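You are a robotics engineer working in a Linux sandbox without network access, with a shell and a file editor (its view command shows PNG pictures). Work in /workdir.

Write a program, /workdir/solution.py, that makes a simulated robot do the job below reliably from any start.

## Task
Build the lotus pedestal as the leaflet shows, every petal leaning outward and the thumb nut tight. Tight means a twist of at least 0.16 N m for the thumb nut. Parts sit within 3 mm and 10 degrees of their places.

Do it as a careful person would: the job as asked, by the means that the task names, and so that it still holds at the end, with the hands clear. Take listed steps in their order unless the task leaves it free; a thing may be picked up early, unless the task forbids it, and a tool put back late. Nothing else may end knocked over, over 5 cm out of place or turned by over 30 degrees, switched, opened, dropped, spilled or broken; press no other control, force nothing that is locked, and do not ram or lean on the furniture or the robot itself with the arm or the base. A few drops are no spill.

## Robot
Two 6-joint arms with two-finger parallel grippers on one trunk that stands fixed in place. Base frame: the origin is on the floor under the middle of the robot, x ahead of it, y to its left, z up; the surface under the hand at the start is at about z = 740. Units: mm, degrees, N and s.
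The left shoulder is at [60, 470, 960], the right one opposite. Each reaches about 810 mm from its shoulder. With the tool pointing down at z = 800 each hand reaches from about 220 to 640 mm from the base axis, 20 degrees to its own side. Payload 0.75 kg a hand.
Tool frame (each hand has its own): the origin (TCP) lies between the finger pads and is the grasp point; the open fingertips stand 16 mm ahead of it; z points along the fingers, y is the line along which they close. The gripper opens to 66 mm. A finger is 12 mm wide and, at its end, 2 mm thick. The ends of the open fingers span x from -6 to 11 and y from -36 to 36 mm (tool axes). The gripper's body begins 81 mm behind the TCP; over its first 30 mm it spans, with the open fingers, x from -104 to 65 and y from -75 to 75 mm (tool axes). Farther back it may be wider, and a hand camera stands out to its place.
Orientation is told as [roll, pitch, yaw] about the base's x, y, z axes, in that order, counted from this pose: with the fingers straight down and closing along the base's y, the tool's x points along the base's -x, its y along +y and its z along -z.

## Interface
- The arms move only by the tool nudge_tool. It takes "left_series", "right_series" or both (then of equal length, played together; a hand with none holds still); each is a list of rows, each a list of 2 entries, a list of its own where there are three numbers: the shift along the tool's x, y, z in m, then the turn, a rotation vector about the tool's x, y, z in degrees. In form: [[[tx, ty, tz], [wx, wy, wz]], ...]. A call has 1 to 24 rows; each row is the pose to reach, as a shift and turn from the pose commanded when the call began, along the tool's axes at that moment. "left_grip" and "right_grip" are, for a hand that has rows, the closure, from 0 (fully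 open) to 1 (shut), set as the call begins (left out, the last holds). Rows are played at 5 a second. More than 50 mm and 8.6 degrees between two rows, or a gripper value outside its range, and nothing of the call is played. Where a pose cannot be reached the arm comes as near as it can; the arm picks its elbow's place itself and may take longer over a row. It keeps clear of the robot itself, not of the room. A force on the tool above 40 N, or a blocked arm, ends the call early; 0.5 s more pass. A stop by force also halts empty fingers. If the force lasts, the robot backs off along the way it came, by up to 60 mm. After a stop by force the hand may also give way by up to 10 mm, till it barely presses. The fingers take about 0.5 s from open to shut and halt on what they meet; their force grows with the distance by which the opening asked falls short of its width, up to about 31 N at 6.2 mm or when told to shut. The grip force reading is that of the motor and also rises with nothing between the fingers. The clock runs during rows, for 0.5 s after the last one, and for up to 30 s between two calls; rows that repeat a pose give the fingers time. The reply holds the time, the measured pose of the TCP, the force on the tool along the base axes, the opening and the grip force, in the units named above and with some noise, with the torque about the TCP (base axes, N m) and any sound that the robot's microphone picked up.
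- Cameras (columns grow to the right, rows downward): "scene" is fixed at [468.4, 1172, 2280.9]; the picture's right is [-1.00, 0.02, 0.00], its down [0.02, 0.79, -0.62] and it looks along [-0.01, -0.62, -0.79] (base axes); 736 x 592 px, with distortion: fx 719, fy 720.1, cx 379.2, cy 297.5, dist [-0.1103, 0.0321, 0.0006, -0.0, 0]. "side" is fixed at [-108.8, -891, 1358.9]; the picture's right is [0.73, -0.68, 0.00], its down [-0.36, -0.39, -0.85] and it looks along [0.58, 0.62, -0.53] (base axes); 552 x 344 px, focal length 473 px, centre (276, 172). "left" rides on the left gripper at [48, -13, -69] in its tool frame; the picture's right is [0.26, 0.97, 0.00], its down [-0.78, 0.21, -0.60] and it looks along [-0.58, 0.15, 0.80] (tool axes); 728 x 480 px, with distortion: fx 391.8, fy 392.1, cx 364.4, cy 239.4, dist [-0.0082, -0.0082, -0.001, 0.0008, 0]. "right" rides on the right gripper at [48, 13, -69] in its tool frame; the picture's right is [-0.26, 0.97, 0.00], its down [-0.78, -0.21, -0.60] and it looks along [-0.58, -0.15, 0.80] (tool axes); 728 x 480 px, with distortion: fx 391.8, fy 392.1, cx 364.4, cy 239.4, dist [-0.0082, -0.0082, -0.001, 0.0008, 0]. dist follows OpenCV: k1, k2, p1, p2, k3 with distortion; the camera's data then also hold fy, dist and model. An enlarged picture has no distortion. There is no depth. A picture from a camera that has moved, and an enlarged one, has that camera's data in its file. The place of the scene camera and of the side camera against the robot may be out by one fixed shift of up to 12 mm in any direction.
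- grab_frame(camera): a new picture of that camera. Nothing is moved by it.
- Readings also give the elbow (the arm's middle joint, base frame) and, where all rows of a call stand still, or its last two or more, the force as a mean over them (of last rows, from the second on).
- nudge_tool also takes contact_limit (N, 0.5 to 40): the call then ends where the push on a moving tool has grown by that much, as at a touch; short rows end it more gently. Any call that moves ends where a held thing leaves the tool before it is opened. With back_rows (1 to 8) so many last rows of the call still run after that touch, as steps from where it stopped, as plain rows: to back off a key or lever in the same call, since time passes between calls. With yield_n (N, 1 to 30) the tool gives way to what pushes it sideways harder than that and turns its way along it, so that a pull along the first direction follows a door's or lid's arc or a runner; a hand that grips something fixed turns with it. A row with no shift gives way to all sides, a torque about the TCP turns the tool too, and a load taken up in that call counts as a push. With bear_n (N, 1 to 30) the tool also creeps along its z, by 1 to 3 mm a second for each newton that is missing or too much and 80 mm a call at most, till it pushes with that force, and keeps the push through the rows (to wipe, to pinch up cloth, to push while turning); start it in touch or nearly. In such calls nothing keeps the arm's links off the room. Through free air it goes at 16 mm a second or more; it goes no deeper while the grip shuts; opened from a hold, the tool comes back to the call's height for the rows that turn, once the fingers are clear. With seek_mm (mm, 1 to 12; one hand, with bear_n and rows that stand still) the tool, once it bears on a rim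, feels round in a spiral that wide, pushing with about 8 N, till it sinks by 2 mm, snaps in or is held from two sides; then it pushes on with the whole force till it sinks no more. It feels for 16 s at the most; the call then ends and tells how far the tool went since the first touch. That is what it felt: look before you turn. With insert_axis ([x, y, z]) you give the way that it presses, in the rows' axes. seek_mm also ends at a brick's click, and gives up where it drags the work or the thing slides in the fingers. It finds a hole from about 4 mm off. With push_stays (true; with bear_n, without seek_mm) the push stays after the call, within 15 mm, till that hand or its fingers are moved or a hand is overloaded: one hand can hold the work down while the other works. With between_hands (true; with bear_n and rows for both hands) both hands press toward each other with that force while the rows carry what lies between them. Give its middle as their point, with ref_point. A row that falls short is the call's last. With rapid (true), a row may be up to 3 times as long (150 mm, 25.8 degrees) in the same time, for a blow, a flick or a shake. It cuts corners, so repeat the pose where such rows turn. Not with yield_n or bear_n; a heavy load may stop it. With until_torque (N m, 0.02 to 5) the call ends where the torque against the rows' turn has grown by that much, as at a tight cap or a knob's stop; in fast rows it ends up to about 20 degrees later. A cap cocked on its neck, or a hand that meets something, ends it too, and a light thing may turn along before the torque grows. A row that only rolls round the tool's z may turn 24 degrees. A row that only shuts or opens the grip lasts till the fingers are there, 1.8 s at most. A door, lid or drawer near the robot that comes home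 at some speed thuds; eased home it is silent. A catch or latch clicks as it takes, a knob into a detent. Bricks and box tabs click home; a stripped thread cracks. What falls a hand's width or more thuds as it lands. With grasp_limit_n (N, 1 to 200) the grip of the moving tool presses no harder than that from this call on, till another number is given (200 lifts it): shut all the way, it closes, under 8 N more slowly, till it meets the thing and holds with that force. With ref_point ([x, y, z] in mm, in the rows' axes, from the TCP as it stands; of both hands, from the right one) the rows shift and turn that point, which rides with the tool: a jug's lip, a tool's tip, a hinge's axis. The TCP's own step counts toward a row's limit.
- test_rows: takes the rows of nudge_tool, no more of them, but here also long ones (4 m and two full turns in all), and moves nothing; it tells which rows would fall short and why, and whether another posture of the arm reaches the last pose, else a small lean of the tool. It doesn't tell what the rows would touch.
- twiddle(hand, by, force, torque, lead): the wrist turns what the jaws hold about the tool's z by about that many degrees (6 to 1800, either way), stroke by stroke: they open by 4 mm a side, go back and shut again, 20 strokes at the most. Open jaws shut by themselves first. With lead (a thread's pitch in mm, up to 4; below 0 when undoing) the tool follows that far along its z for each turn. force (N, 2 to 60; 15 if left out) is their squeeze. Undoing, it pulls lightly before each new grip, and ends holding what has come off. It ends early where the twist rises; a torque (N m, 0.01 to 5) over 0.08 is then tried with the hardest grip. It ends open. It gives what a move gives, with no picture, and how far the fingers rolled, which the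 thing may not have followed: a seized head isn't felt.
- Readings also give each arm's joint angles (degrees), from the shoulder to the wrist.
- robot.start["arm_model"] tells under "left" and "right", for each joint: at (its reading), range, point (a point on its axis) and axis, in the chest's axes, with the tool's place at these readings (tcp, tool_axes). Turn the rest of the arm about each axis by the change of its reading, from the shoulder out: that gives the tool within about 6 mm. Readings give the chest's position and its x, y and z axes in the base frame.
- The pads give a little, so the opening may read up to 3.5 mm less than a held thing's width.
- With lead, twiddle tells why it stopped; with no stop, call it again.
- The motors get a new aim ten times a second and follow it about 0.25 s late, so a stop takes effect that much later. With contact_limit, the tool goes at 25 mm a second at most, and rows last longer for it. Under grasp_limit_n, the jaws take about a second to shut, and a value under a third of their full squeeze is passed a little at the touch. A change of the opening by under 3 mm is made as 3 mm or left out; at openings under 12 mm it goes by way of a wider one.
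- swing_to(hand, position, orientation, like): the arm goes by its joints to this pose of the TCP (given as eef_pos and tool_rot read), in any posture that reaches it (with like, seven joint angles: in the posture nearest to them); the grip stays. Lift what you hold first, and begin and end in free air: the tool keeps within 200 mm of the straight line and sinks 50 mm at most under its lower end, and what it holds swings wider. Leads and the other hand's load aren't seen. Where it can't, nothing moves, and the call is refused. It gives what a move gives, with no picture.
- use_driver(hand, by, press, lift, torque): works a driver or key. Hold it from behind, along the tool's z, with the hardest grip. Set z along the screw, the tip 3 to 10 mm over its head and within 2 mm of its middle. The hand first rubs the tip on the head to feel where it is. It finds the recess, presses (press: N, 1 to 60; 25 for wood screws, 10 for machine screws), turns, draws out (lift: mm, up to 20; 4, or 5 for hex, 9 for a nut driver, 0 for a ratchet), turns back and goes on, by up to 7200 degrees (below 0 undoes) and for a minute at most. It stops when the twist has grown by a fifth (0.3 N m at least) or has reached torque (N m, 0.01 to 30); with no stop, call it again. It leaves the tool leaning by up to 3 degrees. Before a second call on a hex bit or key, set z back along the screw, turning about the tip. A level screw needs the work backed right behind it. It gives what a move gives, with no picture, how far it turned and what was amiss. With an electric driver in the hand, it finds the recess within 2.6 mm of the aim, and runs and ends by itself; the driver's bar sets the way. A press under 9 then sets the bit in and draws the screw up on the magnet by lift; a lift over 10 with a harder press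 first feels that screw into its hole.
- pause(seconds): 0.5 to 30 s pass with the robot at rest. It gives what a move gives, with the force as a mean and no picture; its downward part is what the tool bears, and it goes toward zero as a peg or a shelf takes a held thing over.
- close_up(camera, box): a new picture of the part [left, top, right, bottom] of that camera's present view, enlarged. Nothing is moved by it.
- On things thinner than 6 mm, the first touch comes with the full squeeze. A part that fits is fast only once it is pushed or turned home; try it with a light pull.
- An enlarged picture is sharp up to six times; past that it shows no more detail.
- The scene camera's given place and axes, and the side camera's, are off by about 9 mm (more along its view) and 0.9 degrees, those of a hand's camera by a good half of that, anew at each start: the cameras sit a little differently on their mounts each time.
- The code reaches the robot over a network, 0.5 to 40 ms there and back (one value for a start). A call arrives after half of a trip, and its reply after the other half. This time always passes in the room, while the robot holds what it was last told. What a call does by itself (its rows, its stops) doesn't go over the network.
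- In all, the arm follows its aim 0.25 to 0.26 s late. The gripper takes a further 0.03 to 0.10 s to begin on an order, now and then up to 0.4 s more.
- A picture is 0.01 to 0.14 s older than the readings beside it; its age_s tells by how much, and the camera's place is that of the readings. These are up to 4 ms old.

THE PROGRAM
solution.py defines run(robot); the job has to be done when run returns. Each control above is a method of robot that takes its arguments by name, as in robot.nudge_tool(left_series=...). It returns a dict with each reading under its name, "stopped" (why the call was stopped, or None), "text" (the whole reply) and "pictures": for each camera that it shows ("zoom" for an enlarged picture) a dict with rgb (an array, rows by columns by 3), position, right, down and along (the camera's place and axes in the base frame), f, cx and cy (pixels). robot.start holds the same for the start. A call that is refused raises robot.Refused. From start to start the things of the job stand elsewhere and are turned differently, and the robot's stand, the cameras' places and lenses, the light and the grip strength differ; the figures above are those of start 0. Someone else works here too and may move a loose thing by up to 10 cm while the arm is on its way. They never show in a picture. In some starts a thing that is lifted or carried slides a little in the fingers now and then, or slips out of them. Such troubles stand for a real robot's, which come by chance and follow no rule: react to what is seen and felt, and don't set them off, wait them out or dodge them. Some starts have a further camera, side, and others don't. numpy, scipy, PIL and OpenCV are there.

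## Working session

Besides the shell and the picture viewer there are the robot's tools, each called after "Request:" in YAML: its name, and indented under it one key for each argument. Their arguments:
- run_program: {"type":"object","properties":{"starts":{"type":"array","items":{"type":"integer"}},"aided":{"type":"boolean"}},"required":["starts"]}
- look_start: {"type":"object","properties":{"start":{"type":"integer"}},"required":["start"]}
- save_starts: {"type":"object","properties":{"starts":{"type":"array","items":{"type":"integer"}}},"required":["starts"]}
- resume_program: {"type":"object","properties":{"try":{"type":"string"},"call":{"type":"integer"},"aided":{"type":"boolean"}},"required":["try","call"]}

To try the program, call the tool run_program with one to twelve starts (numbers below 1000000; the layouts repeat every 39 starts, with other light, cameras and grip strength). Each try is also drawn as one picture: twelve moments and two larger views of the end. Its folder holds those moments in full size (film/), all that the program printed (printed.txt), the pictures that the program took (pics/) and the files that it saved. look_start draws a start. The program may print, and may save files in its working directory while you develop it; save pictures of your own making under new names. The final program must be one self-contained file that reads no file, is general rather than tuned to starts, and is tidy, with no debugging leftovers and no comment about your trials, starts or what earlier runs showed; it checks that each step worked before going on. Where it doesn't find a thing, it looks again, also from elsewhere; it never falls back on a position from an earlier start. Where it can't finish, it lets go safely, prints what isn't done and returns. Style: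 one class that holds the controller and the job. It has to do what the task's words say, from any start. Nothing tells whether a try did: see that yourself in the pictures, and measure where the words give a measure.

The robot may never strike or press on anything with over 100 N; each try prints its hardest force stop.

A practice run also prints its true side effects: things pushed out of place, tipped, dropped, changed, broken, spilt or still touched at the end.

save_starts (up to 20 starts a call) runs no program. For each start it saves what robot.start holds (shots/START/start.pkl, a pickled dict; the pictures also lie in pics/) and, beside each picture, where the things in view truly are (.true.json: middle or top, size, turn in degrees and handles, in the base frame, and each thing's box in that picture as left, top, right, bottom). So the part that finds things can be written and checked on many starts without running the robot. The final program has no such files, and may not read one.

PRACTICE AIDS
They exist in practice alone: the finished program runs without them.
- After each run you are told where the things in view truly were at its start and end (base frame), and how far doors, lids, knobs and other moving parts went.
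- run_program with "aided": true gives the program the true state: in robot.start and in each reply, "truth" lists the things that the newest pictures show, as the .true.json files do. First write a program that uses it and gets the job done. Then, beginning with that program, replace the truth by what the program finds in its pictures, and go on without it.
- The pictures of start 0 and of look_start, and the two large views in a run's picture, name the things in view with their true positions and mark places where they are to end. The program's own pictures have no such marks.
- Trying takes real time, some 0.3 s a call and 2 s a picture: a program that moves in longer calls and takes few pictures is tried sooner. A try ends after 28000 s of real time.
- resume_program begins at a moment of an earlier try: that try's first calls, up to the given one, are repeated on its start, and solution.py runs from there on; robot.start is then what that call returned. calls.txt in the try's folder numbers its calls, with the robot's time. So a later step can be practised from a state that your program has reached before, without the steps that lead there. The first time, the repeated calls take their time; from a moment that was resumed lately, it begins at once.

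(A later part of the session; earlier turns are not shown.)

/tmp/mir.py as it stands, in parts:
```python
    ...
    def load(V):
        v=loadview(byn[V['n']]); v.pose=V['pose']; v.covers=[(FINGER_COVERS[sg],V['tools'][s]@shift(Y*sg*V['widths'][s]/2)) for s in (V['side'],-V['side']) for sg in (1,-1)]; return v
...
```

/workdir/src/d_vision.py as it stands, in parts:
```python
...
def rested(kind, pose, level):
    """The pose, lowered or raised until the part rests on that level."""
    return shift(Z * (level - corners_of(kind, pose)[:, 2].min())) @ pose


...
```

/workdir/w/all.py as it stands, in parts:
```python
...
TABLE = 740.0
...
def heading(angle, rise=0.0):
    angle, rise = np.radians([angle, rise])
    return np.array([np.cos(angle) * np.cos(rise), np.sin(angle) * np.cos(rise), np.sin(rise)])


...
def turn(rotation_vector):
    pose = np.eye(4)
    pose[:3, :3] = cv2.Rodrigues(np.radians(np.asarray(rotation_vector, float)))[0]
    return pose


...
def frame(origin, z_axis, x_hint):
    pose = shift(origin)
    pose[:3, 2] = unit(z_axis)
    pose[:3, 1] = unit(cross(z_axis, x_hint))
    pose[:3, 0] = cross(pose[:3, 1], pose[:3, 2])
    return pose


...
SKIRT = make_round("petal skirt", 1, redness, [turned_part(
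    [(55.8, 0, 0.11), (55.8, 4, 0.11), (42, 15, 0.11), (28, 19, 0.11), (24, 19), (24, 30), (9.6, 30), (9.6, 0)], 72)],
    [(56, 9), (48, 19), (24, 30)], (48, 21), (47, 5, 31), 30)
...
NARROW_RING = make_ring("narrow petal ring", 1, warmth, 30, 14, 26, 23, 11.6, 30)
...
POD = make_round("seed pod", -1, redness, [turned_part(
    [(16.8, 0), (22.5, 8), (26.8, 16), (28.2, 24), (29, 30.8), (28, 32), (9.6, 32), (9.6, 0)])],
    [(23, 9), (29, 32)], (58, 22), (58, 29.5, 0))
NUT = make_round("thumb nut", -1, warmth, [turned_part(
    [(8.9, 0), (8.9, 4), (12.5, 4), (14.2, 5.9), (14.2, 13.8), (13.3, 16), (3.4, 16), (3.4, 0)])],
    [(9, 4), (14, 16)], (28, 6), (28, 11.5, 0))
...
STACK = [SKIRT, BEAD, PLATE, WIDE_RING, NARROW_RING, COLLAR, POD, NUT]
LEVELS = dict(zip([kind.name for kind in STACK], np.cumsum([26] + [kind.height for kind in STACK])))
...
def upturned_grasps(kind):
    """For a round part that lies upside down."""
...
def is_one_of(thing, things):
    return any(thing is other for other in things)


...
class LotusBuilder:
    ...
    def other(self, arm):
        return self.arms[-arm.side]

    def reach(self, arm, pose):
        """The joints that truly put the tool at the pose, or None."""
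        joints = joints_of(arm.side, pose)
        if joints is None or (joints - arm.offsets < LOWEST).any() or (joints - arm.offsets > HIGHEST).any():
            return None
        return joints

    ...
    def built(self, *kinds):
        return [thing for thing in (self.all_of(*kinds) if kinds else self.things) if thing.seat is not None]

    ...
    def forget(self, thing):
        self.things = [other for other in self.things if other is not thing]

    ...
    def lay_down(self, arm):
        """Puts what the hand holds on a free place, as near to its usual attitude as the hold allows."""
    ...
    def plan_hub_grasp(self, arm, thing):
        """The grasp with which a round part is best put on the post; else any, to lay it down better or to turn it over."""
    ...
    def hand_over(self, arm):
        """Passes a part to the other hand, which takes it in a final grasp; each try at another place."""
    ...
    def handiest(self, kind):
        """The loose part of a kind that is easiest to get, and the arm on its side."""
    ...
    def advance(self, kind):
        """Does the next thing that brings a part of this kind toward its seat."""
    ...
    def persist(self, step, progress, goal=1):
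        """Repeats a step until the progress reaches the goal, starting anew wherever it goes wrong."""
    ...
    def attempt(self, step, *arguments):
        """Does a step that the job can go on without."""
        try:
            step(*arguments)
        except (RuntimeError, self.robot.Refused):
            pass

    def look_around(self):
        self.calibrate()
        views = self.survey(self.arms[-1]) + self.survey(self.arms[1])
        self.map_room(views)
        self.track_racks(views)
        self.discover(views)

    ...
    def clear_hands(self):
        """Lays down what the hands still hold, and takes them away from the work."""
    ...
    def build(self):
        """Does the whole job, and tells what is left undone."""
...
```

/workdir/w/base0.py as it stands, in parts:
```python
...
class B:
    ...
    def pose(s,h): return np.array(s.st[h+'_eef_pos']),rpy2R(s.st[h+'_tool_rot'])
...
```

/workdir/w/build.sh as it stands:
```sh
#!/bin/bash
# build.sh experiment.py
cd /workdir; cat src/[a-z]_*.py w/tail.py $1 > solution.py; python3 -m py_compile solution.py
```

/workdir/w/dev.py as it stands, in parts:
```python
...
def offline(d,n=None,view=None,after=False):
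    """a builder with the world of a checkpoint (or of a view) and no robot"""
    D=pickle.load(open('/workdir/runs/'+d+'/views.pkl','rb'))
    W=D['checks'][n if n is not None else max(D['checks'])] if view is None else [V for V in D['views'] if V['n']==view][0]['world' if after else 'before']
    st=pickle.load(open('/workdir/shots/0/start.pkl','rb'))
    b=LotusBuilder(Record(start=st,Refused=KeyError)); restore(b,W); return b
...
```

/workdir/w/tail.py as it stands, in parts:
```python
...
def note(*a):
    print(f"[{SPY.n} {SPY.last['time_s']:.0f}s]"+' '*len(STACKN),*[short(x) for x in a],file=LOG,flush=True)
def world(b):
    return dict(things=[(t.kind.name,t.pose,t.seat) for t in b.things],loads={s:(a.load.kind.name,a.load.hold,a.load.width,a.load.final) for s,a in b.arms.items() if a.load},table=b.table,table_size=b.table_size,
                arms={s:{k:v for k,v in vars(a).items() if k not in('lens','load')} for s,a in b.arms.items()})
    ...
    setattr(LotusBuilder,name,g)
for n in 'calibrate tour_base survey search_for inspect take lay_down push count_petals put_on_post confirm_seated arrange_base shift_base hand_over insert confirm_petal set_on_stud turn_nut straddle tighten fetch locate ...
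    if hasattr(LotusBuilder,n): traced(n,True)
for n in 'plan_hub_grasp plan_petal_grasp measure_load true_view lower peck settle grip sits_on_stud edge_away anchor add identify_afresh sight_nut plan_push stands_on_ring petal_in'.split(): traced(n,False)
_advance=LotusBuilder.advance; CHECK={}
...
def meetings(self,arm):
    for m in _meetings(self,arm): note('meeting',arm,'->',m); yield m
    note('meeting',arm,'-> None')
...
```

```bash
cd /workdir && cat src/f_control.py
```

```text
# ---------------------------------------------------------------- the robot at work

class LotusBuilder:
    """Drives both arms, keeps track of what is on the table, and builds the pedestal."""

    def __init__(self, robot):
        self.robot = robot
        self.arms = {side: Record(name=name, side=side, offsets=np.zeros(6), mount=np.eye(4), way=np.zeros(6, int),
                                  learnt_lag=np.zeros((2, 6)), lens=robot.start["pictures"][name], load=None)
                     for name, side in (("left", 1), ("right", -1))}
        self.things = []
        self.fixtures, self.mirages = [], []
        self.base = self.table = self.table_size = None
        self.searches, self.twist, self.clock = 0, 0.0, 0.0
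        self.take_in(robot.start)
        for arm in self.arms.values():
            self.lose_aim(arm)

    # ------------------------------------------------------------ readings

    def take_in(self, reply):
        """Keeps the readings; the tool's pose refines the coarser joint angles."""
        self.clock = reply["time_s"]
        for arm in self.arms.values():
            joints = np.delete(np.array(reply[f"{arm.name}_joint angles"], float), 2)
            pose = reading_pose(reply[f"{arm.name}_eef_pos"], reply[f"{arm.name}_tool_rot"])
            arm.read = least_squares(lambda q: np.r_[step_between(pose, tool_of(arm.side, q)), 2 * (q - joints)],
                                     joints, rounds=1)
            arm.width, arm.moment = reply[f"{arm.name}_width"], reply[f"{arm.name}_moment"][2]
            arm.bearing = reply[f"{arm.name}_ft_force"][2]
            if arm.load and arm.width < 0.4 * arm.load.width:
                arm.load = None
        return reply

    def joints(self, arm):
        return arm.read + arm.offsets

    def tool(self, arm):
        return tool_of(arm.side, self.joints(arm))

    def other(self, arm):
        return self.arms[-arm.side]

    def reach(self, arm, pose):
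        """The joints that truly put the tool at the pose, or None."""
        joints = joints_of(arm.side, pose)
        if joints is None or (joints - arm.offsets < LOWEST).any() or (joints - arm.offsets > HIGHEST).any():
            return None
        return joints

    # ------------------------------------------------------------ moving

    def lag(self, arm, read, way):
        return (usual_lag(arm.side, read) + arm.learnt_lag)[way, np.arange(6)]

    def lose_aim(self, arm):
        """After a stop, the commanded joints can only be guessed."""
        arm.aim = arm.read + usual_lag(arm.side, arm.read).mean(0)
        arm.anchored = False

    def anchor(self, arm):
        """Makes the commanded joints known again, by a swing to where the arm is."""
        pose = tool_of(arm.side, arm.aim)
        r = (pose @ turn(Y * 180))[:3, :3]
        rotation = [bearing([r[2, 2], r[2, 1]]), -float(np.degrees(np.arcsin(r[2, 0]))), bearing(r[:2, 0])]
        try:
            self.take_in(self.robot.swing_to(hand=arm.name, position=pose[:3, 3].tolist(), orientation=rotation,
                                             like=np.insert(arm.aim, 2, 0).tolist()))
            arm.anchored = True
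        except self.robot.Refused:
            pass

    def play(self, aims, width=None, **options):
        """Plays rows of commanded joints, given for each side; False if the robot stopped short."""
        count = max(len(rows) for rows in aims.values())
        for side in aims if width is not None else ():
            options[f"{self.arms[side].name}_grip"] = float(np.clip(1 - width / 66, 0, 1))
        for first in range(0, count, 22):
            chunks = {side: [rows[min(k, len(rows) - 1)] for k in range(first, min(first + 22, count))]
                      for side, rows in aims.items()}
            for side, chunk in chunks.items():
                back = inverse(tool_of(side, self.arms[side].aim))
                steps = [back @ tool_of(side, joints) for joints in chunk]
                options[f"{self.arms[side].name}_series"] = [[(s[:3, 3] / 1000).tolist(), turn_of(s).tolist()]
                                                             for s in steps]
            reply = self.take_in(self.robot.nudge_tool(**options))
            if reply["stopped"] or "out of reach" in reply["text"]:
                for arm in self.arms.values():
                    self.lose_aim(arm)
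                return False
            for side, chunk in chunks.items():
                self.arms[side].aim = chunk[-1]
        return True

    def rows_for(self, arm, route, pace):
        """Commanded joints along a route of true joints, at up to pace mm a row, leading each joint's friction."""
        route = np.array([arm.read] + [joints - arm.offsets for joints in route])
        dense = subdivided(route, 3)
        poses = [tool_of(arm.side, joints) for joints in dense]
        steps = np.array([step_between(a, b) for a, b in zip(poses, poses[1:])])
        effort = np.maximum(np.linalg.norm(steps[:, :3], axis=1), 5.7 * np.linalg.norm(steps[:, 3:], axis=1))
        effort = np.r_[0, np.cumsum(np.maximum(effort, 3 * np.abs(np.diff(dense, axis=0)).max(1)) + 1e-6)]
        shares = np.r_[0.4, np.ones(int(max(effort[-1] / pace + 0.3, 0))), 0.3] if effort[-1] > 3 else np.ones(1)
        marks = np.cumsum(shares) / shares.sum() * effort[-1]
        rows, before, aim = [], arm.read, arm.aim
        for joints in np.array([np.interp(marks, effort, column) for column in dense.T]).T:
            moving = np.abs(joints - before) > 0.02
            arm.way = np.where(moving, joints < before, arm.way)
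            before = np.where(moving, joints, before)
            aim = np.where(moving, joints + self.lag(arm, joints, arm.way), aim)
            rows.append(aim)
        return self.within_limits(arm, rows)

    def within_limits(self, arm, rows):
        """The rows, with more between those that lie too far apart."""
        checked, waiting = [arm.aim], list(rows)
        while waiting:
            step = step_between(tool_of(arm.side, checked[-1]), tool_of(arm.side, waiting[0]))
            if norm(step[:3]) < 48.5 and norm(step[3:]) < 8.2:
                checked.append(waiting.pop(0))
            else:
                waiting.insert(0, (checked[-1] + waiting[0]) / 2)
        return checked[1:]

    def follow(self, routes, pace=42.0, free=True, **options):
        """Moves arms along routes of true joints; in free air, it learns how far each joint trails."""
        before = {side: self.arms[side].read for side in routes}
        done = self.play({side: self.rows_for(self.arms[side], route, pace) for side, route in routes.items()},
                         **options)
        for arm in [self.arms[side] for side in routes if done and free and self.arms[side].anchored]:
            surprise = np.clip(arm.aim - arm.read - self.lag(arm, arm.read, arm.way), -0.6, 0.6)
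            went = (arm.read - before[arm.side]) * (1 - 2 * arm.way) > 0.25
            arm.learnt_lag[arm.way, np.arange(6)] += 0.08 * surprise * went
        return done

    def line(self, arm, start, end):
        """Joints along the straight line between two tool poses, or None if it leaves the arm's reach."""
        step = step_between(start, end)
        parts = np.linspace(0, 1, 2 + int(max(norm(step[:3]) / 12, norm(step[3:]) / 5)))[1:]
        route = [self.reach(arm, moved(start, step * part)) for part in parts]
        if any(joints is None for joints in route) or (len(route) > 1 and np.abs(np.diff(route, axis=0)).max() > 40):
            return None
        return route

    def glide(self, arm, pose, pace=25.0, free=True, **options):
        """Moves the tool straight to the pose."""
        route = self.line(arm, self.tool(arm), pose)
        return route is not None and self.follow({arm.side: route}, pace, free, **options)

    def settle(self, arm, pose, point=(4, 0, 14), tolerance=0.9, tries=3):
        """Creeps until a point of the tool is where the pose puts it; tells how far off it stays."""
        goal = joints_of(arm.side, pose)
        for remaining in range(tries, -1, -1):
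            here = carry(self.tool(arm), point)
            miss = norm((here - carry(pose, point)) * [1, 1, 0.6])
            if miss < tolerance or not remaining or goal is None:
                return miss
            error = goal - self.joints(arm)
            effect = [norm(carry(tool_of(arm.side, self.joints(arm) + step), point) - here) for step in np.diag(error)]
            moving = (np.array(effect) > tolerance / 2) | (np.abs(error) > 0.8)
            way = np.where(moving, error < 0, arm.way)
            turned_back = arm.read + error + 0.85 * self.lag(arm, arm.read, way) + 0.15 * (arm.aim - arm.read)
            aim = np.where(way != arm.way, turned_back, arm.aim + 0.85 * error * moving)
            arm.way = way
            self.play({arm.side: self.within_limits(arm, [aim])})

    def touch_down(self, arm, pose):
        """Glides to a pose low over the table; tells by how much it had to be raised for the fingertips not to bear on it."""
        self.glide(arm, pose, 9, free=False)
        if arm.bearing < 9:
            return 0.0
        rise = np.clip(self.tool(arm)[2, 3] + 0.3 - pose[2, 3], 0, 4)
        self.glide(arm, shift(Z * rise) @ pose, 9, free=False)
        return rise

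    def grip(self, arm, width, force=200):
        """Opens or shuts the jaws to a width, with no more than that force; tells the width that they reached."""
        self.play({arm.side: [arm.aim]}, width, grasp_limit_n=force)
        return arm.width

    def strain(self, arm, joints):
        """A cost for postures near the joints' limits or with a twisted wrist."""
        read = joints - arm.offsets
        room = np.minimum(read - LOWEST, HIGHEST - read)
        return float((np.clip(1 - room / 22, 0, 1) ** 2).sum() + (read[3] / 150) ** 2 + (read[5] / 300) ** 2)

    def ranked(self, arm, options):
        """Those options whose tool pose is in reach, cheapest first, with the posture's strain counted in."""
        reached = [(option, self.reach(arm, option.pose)) for option in options]
        for option, joints in reached:
            option.cost += np.inf if joints is None else self.strain(arm, joints)
        return sorted((option for option, joints in reached if joints is not None), key=lambda option: option.cost)

    # ------------------------------------------------------------ keeping clear

    def hand_bodies(self, side, pose, width):
        return [(PALM_SOLIDS[side], pose)] + [(FINGER_SOLIDS[sign], pose @ shift(Y * sign * width / 2))
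                                              for sign in (1, -1)]

    def arm_bodies(self, arm, joints, width=None):
        """The palm, the two fingers, the forearm and, unless a width is given, what the hand holds."""
        pose = tool_of(arm.side, joints)
        elbow = elbow_of(arm.side, joints)
        bodies = self.hand_bodies(arm.side, pose, arm.width if width is None else width)
        bodies.append((FOREARM_SOLID, frame(elbow, pose[:3, 3] - HAND * pose[:3, 2] - elbow, Z)))
        if arm.load and width is None:
            bodies.append((arm.load.kind.solid, pose @ arm.load.hold))
        return bodies

    def obstacles(self, arm=None, spare=()):
        """All but the table that is in an arm's way, leaving out the spared things."""
        bodies = self.fixtures + [(thing.kind.solid, thing.pose) for thing in self.things if not is_one_of(thing, spare)]
        return bodies + (self.arm_bodies(self.other(arm), self.joints(self.other(arm))) if arm else [])

    def clearance(self, bodies, obstacles, enough=30.0, table=True):
        gap = enough
        for body in bodies:
            if table:
                gap = min(gap, (body[0].dots @ body[1][2, :3]).min() + body[1][2, 3] - TABLE)
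            for obstacle in obstacles:
                gap = gap_between(body, obstacle, gap) if gap > 0 else gap
        return gap

    def room_for(self, arm, poses, width, obstacles, enough=10.0):
        """The least gap around a hand at these poses. Its body needs more, and its fingertips may meet the table."""
        gap = enough
        for pose in poses:
            joints = self.reach(arm, pose)
            if joints is None:
                return -np.inf
            palm, *fingers, forearm = self.arm_bodies(arm, joints, width)
            if self.clearance(fingers, []) < -1.0:
                return -1.0
            gap = self.clearance(fingers, obstacles, gap, table=False)
            gap = self.clearance([palm, forearm], obstacles, gap + 4) - 4 if gap > 0 else gap
            if gap <= 0:
                break
        return gap

    def route_is_clear(self, arm, route, obstacles, ends, margin):
        """Whether a route keeps a margin, which may shrink toward the gaps at its two ends."""
        dense = subdivided(route, np.array([2.5, 2.5, 2.5, 5, 5, 8]))
        places = np.array([carry(tool_of(arm.side, joints), [[0, 0, 0], [0, 75, -90]]) for joints in dense])
        gone = np.r_[0, np.cumsum(np.linalg.norm(np.diff(places, axis=0), axis=2).max(1))] * margin / 150
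        margins = np.minimum(margin, np.minimum(ends[0] + gone, ends[1] + gone[-1] - gone) - 3)
        order = np.argsort((np.arange(len(dense)) * 0.618) % 1)
        return all(self.clearance(self.arm_bodies(arm, dense[k]), obstacles, max(margins[k], 0) + 1) >= margins[k]
                   for k in order)

    def route_to(self, arm, goal):
        """A clear route of joints to the goal: direct, or by way of higher poses. None if there is none."""
        start, obstacles = self.joints(arm), self.obstacles(arm)
        ends = [self.clearance(self.arm_bodies(arm, joints), obstacles) for joints in (start, goal)]

        def exits(joints):
            pose = tool_of(arm.side, joints)
            toward = unit((shoulder_of(arm.side) - pose[:3, 3]) * [1, 1, 0])
            ways = [-70 * pose[:3, 2], 60 * Z + 15 * toward, 140 * Z + 50 * toward, 230 * Z + 110 * toward,
                    110 * Z - 25 * toward, 70 * Z + 90 * arm.side * Y]
            found = [self.reach(arm, shift(way) @ pose) for way in ways]
            return [[]] + [[via] for via in found if via is not None and np.abs(via - joints).max() < 100]

        middles = [[], [np.r_[(start + goal)[0] / 2, -10, 95, (start + goal)[3] / 2, 70, (start + goal)[5] / 2]],
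                   [np.r_[start[0], -10, 95, start[3:]], np.r_[goal[0], -10, 95, goal[3:]]]]
        routes = [np.array([start, *out, *middle, *into, goal])
                  for out in exits(start) for middle in middles for into in exits(goal)]
        routes.sort(key=lambda route: np.abs(np.diff(route, axis=0) * [5, 5, 5, 3, 3, 3]).max(1).sum() + 5 * len(route))
        return next((route[1:] for margin in (22, 10) for route in routes
                     if self.route_is_clear(arm, route, obstacles, ends, margin)), None)

    def edge_away(self, arm):
        """Moves a hemmed-in hand a short way, to where it has more room; False if it isn't or it can't."""
        here, obstacles = self.tool(arm), self.obstacles(arm)

        def gap(joints):
            return self.clearance(self.arm_bodies(arm, joints), obstacles, 45)

        now = gap(self.joints(arm))
        ways = [np.array(way) - 1.0 for way in np.ndindex(3, 3, 3) if way != (1, 1, 1) and now < 22]
        lines = [self.line(arm, here, shift(unit(way) * far) @ here) for way in ways for far in (22, 55)]
        found = [(gap(line[-1]), line) for line in lines if line]
        for end, line in sorted(found, key=lambda entry: -entry[0]):
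            if end > now + 5 and min(gap(joints) for joints in line) > min(now, 8) - 1.5:
                return self.follow({arm.side: line}, 18, False)
        return False

    def travel(self, arm, pose, **options):
        """Takes the tool to the pose by a clear route."""
        goal = self.reach(arm, pose)
        if goal is None or self.clearance(self.arm_bodies(arm, goal), self.obstacles(arm), 4) < 3:
            return False
        route = self.route_to(arm, goal)
        if route is None and self.edge_away(arm):
            route = self.route_to(arm, goal)
        if route is not None and not arm.anchored:
            self.anchor(arm)
        return route is not None and self.follow({arm.side: route}, 36.0 if arm.load else 45.0, **options)

    def bring(self, arm, pose, **options):
        """Travels to the pose; if need be, the other hand makes way first."""
        return self.travel(arm, pose, **options) or self.park(self.other(arm)) and self.travel(arm, pose, **options)

    def park(self, arm):
        return self.travel(arm, frame([400, 400 * arm.side, 1020], -Z, heading(180 - 12 * arm.side)))

    # ------------------------------------------------------------ looking

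    def place_view(self, view):
        """Gives a view its camera's true pose."""
        arm = self.arms[view.side]
        view.pose = (tool_of(arm.side, view.read + arm.offsets) @ inverse(tool_of(arm.side, view.read))
                     @ view.reported @ arm.mount)

    def covers(self, arm, pose=None, own=True):
        """The shapes of a hand that hide things from a camera."""
        pose = self.tool(arm) if pose is None else pose
        fingers = [(FINGER_COVERS[sign], pose @ shift(Y * sign * arm.width / 2)) for sign in (1, -1)]
        return fingers if own else fingers + [(PALM_COVERS[arm.side], pose)]

    def camera(self, arm, pose=None):
        """The view that the hand's camera has from a tool pose, without a picture."""
        pose = self.tool(arm) if pose is None else pose
        return Record(pose=pose @ camera_mount(arm.side) @ arm.mount, f=arm.lens["f"],
                      middle=np.array([arm.lens["cx"], arm.lens["cy"]]), size=np.array(arm.lens["rgb"].shape[1::-1]),
                      covers=self.covers(arm, pose) + self.covers(self.other(arm), own=False))

    def look(self, arm, points=None, margin=8.0):
        """A picture from the hand's camera; given points, enlarged to them and margin mm around."""
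        camera, box = self.camera(arm), None
        if points is not None:
            pixels = np.clip(project(camera, points), 0, camera.size)
            rim = margin * camera.f / norm(np.mean(points, axis=0) - camera.pose[:3, 3])
            share = max(((np.ptp(pixels, axis=0) + 2 * rim) / camera.size).max(), 0.2)
            if share < 0.85:
                half = camera.size * share / 2
                middle = np.clip((pixels.min(0) + pixels.max(0)) / 2, half, camera.size - half)
                box = [int(edge) for edge in np.r_[middle - half, middle + half]]
        if box:
            view = make_view(self.robot.close_up(camera=arm.name, box=box)["pictures"]["zoom"])
        else:
            view = make_view(self.robot.grab_frame(camera=arm.name)["pictures"][arm.name])
        view.side, view.read, view.covers = arm.side, arm.read, camera.covers
        self.place_view(view)
        return view

    def looking_pose(self, arm, target, azimuth, rise, distance, roll=0.0, row=130):
        """The tool pose whose camera sees the target in that picture row, from that direction.

        Without roll, the camera is on top of the hand and the picture is level.
        """
        sight = -heading(azimuth, rise)
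        camera = frame(target - distance * sight, sight, heading(azimuth + 90)) @ turn(Z * roll)
        tip = np.degrees(np.arctan((row - arm.lens["cy"]) / arm.lens["f"]))
        return camera @ turn(X * tip) @ inverse(camera_mount(arm.side) @ arm.mount)

    def look_at(self, arm, points, wishes, spare=(), frame_points=None):
        """Goes to see points from the best of the wished (cost, azimuth, rise, distance) places; a view or None."""
        target = np.mean(points, axis=0)
        other = self.other(arm)
        screens = self.shapes(spare) + self.covers(other, own=False)
        screens += [(other.load.kind.shape, self.tool(other) @ other.load.hold)] if other.load else []
        options = []
        for cost, azimuth, rise, distance in wishes:
            poses = [self.looking_pose(arm, target, azimuth, rise, distance, roll) for roll in range(-180, 180, 30)]
            blocked = hidden(self.camera(arm, poses[0]), points, screens).mean()
            options += [Record(cost=cost + 4 * blocked, pose=pose) for pose in poses]
        options = self.ranked(arm, options)
        for option in options:
            option.cost += np.abs(self.reach(arm, option.pose) - self.joints(arm)).max() / 200
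        obstacles = self.obstacles(arm)
        clear = (option.pose for option in sorted(options, key=lambda option: option.cost)
                 if self.room_for(arm, [option.pose], 66, obstacles, 16) >= 16)
        if any(self.travel(arm, pose, width=None if arm.load else 66) for pose in islice(clear, 6)):
            return self.look(arm, frame_points)
        return None

    def azimuth_of(self, arm, point):
        """The direction in which the arm's shoulder lies from a point."""
        return bearing(shoulder_of(arm.side) - point)
```

```bash
cd /workdir && sed -i "s/'calibrate tour_base survey search_for inspect take/'calibrate tour_base survey search_for look_over unplug inspect take/; s/plan_push stands_on_ring petal_in'/plan_push stands_on_ring petal_in touch_down track_racks'/" w/tail.py && grep -n "def usual_attitudes" -B2 -A40 src/d_vision.py; cat > /tmp/up.py <<'E'
exec(open('/workdir/w/dev.py').read())
for d in sys.argv[1:]:
  D=pickle.load(open('/workdir/runs/'+d+'/views.pkl','rb'))
  for kind in STACK:
    b=offline(d,min(D['checks'])); thing,arm=b.handiest(kind); t0=time.time()
    for a in b.arms.values(): a.read=b.reach(a,frame([400, 400 * a.side, 1020], -Z, heading(180 - 12 * a.side)))-a.offsets
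    thing.pose=rested(kind,thing.pose@turn(X*180),TABLE)
    g=b.plan_hub_grasp(arm,thing); t1=time.time()
    if not g: print(d,kind.name,'no grasp'); continue
    b.forget(thing); arm.load=Record(kind=kind,hold=g.hold,width=g.width,final=g.final,tries=0)
    ms=list(islice(b.meetings(arm),3))
    print(d,kind.name,arm.name,g.style,round(g.cost,1),g.final,f'{t1-t0:.0f}s {time.time()-t1:.0f}s',[(m[0][:3,3].round().tolist(),m[1].style,round(m[1].cost,1)) for m in ms],flush=True)
E
python3 /tmp/up.py 028_start24 028_start8
```

```text
227-
228-
229:def usual_attitudes(kind):
230-    if is_one_of(kind, PETALS):
231-        return [frame([0, 0, 0], heading(yaw), -Z) @ inverse(kind.blade) for yaw in range(0, 360, 15)]
232-    return [turn(Z * yaw) for yaw in range(0, max(kind.period, 1), 10)]
233-
234-
235-def odd_attitudes(kind):
236-    """How a part may lean on others or lie after a fall."""
237-    if is_one_of(kind, PETALS):
238-        tilts = [heading(way) * tilt for tilt in (25, 50, 75) for way in range(0, 360, 60 if tilt < 40 else 45)]
239-        return [turn(tilt) @ flat for tilt in tilts + [X * 180] for flat in usual_attitudes(kind)[::2]]
240-    return [turn(X * 180) @ usual for usual in usual_attitudes(kind)] + [
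241-        turn(heading(way) * tilt) for tilt in (25, 90, 155) for way in range(0, 360, 30)]
242-
243-
244-def doubt_of(view, shape, pose, share=1.0):
245-    """How far a view may misplace a shape: by a share of its camera's error, and more along the line of sight."""
246-    sight = np.r_[pose[:3, 3] - view.pose[:3, 3], 0, 0, 0] / max(np.ptp(shape.points, axis=0).max() / 1.3, 50)
247-    return np.diag(np.repeat([view.error, 1.0], 3) * share) ** 2 + np.outer(sight, sight)
248-
249-
250-def fit_across(views, kind, pose, slack, others, leeway=5.0):
251-    """Fits a part in each view in turn, from up to leeway mm off, and then in all of them together."""
252-    def counts(found):
253-        return found.support > 0.45 and (found.share > 0.15 or found.length > 1000)
254-
255-    expected, prior, single = pose, np.diag(np.power(slack, -2.0)), len(views) == 1
256-    for view in views:
257-        reach = int(np.clip(leeway * view.f / norm(pose[:3, 3] - view.pose[:3, 3]), 8, 40))
258-        found = fit(view, kind.shape, pose, slack, others, kind.tint, (reach, reach * 2 // 3, reach // 3 + 2, 4))
259-        if counts(found):
260-            pose, slack = found.pose, found.spread + doubt_of(view, kind.shape, pose)
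261-    doubts = [doubt_of(view, kind.shape, pose, 0.15 if single else 1.0) for view in views]
262-    checks = [fit(view, kind.shape, pose, doubt, others, kind.tint, (4,) if single else (9, 4))
263-              for view, doubt in zip(views, doubts)]
264-    stiffness, pull = prior, prior @ step_between(pose, expected)
265-    for check, weight in zip(checks, np.linalg.inv(doubts)):
266-        if counts(check):
267-            stiffness = stiffness + weight - weight @ check.spread @ weight
268-            pull = pull + weight @ step_between(pose, check.pose)
269-    pose = moved(pose, np.linalg.solve(stiffness, pull))
028_start24 petal skirt left (180, 180) 0.0 False 0s 1s [([421.0, 115.0, 985.0], (0, 0), 0.0), ([425.0, 22.0, 1035.0], (0, 0), 0.0), ([363.0, 113.0, 977.0], (0, 0), 0.0)]
028_start24 ribbed bead left (180, 0) 0.0 False 0s 1s [([395.0, 85.0, 975.0], (0, 0), 0.0), ([395.0, -3.0, 1027.0], (0, 0), 0.0), ([337.0, 85.0, 975.0], (0, 0), 0.0)]
028_start24 flower plate right (180, 180) 0.0 False 0s 1s [([412.0, -221.0, 956.0], (25, 180), 0.0), ([370.0, -207.0, 963.0], (25, 180), 0.0), ([387.0, -138.0, 1008.0], (25, 180), 0.0)]
028_start24 wide petal ring right (180, 180) 0.0 False 0s 1s [([361.0, -213.0, 1029.0], (25, 0), 0.0), ([385.0, -136.0, 1079.0], (25, 0), 0.0), ([337.0, -148.0, 1065.0], (25, 0), 0.0)]
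028_start24 narrow petal ring left (180, 0) 0.1 False 0s 1s [([397.0, 98.0, 969.0], (0, 0), 0.0), ([398.0, 9.0, 1021.0], (0, 0), 0.0), ([335.0, 9.0, 1021.0], (0, 0), 0.0)]
028_start24 stamen collar right (180, 0) 0.0 False 1s 1s [([347.0, -212.0, 978.0], (25, 180), 0.0), ([408.0, -214.0, 982.0], (25, 180), 0.0), ([400.0, -126.0, 1028.0], (25, 180), 0.0)]
028_start24 seed pod right (180, 180) 0.4 False 0s 1s [([393.0, -124.0, 1027.0], (0, 0), 0.0), ([394.0, -213.0, 975.0], (0, 0), 0.0), ([331.0, -124.0, 1027.0], (0, 0), 0.0)]
028_start24 thumb nut right (160, 0) 0.8 False 1s 1s [([340.0, -218.0, 982.0], (25, 180), 0.0), ([408.0, -122.0, 1027.0], (25, 180), 0.0), ([346.0, -123.0, 1027.0], (25, 180), 0.0)]
028_start8 petal skirt left (180, 180) 0.0 False 0s 1s [([409.0, 143.0, 1007.0], (0, 0), 0.0), ([348.0, 243.0, 985.0], (0, 0), 0.0), ([346.0, 141.0, 1007.0], (0, 0), 0.0)]
028_start8 ribbed bead left (180, 0) 0.0 False 0s 1s [([373.0, 210.0, 974.0], (0, 0), 0.0), ([438.0, 120.0, 1025.0], (0, 0), 0.0), ([374.0, 121.0, 1027.0], (0, 0), 0.0)]
028_start8 flower plate right (180, 180) 0.0 False 0s 1s [([444.0, -145.0, 935.0], (25, 180), 0.0), ([397.0, -98.0, 995.0], (25, 180), 0.0), ([396.0, -139.0, 935.0], (25, 180), 0.0)]
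028_start8 wide petal ring right (180, 180) 0.0 False 0s 1s [([387.0, -157.0, 941.0], (25, 0), 0.0), ([444.0, -100.0, 949.0], (25, 0), 0.0), ([417.0, -89.0, 967.0], (25, 0), 0.0)]
028_start8 narrow petal ring left (180, 0) 0.0 False 1s 1s [([439.0, 133.0, 1019.0], (0, 0), 0.0), ([375.0, 223.0, 969.0], (0, 0), 0.0), ([375.0, 134.0, 1021.0], (0, 0), 0.0)]
028_start8 stamen collar right (180, 180) 0.0 False 0s 1s [([389.0, -84.0, 974.0], (25, 180), 0.0), ([396.0, -123.0, 923.0], (25, 180), 0.0), ([442.0, -88.0, 974.0], (25, 180), 0.0)]
028_start8 seed pod right (180, 180) 0.0 False 1s 1s [([442.0, -87.0, 974.0], (0, 0), 0.0), ([375.0, -89.0, 977.0], (0, 0), 0.0), ([380.0, -132.0, 923.0], (0, 0), 0.0)]
028_start8 thumb nut right (180, 180) 0.1 False 0s 1s [([389.0, -84.0, 973.0], (25, 180), 0.1), ([396.0, -123.0, 923.0], (25, 180), 0.1), ([442.0, -88.0, 973.0], (25, 180), 0.1)]
```

```bash
cd /workdir && cat > w/x10.py <<'E'
TIME_LIMIT=2400
START=int(os.getcwd().split('start')[-1].split('_')[0]) if 'start' in os.getcwd() else -1
def flip(b,kind):
    global final_grasps, usual_attitudes
    b.persist(lambda: b.advance(kind), lambda: sum(bool(a.load) for a in b.arms.values()))
    arm=next(a for a in b.arms.values() if a.load); fg,ua=final_grasps,usual_attitudes
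    try:
        final_grasps=lambda k:[g for g in upturned_grasps(k) if g.style[0]==180]
        arm.load.tries=1; b.hand_over(arm)
        usual_attitudes=lambda k:[turn(X*180)]
        t=b.lay_down(b.other(arm)); note('FLIPPED',t)
        if is_one_of(kind,[SKIRT,NUT,POD,NARROW_RING]): b.forget(t)
    finally: final_grasps,usual_attitudes=fg,ua
def flips(b):
    global PATIENCE
    PATIENCE=9
    b.look_around()
    for kind in STACK:
        b.attempt(flip,b,kind)
        if kind is POD: b.attempt(b.arrange_base)
        try: b.persist(lambda: b.advance(kind), lambda: len(b.built(kind)))
        except RuntimeError as e:
            print(kind.name,'gave up',e); b.clear_hands()
            if kind is not NUT:
                i=STACK.index(kind)
                for k in STACK[i+1:]: LEVELS[k.name]-=kind.height
    b.clear_hands()
def experiment(b):
    flips(b) if START in (8,20) else b.build()
    CHECK[SPY.n]=world(b)
E
bash w/build.sh w/x10.py && python3 w/lint.py
```

```text
undefined []
unused ['LotusBuilder']
self? set() unused methods {'build'}
unused locals lay_down ['extra']
long 9 lines 2675
```

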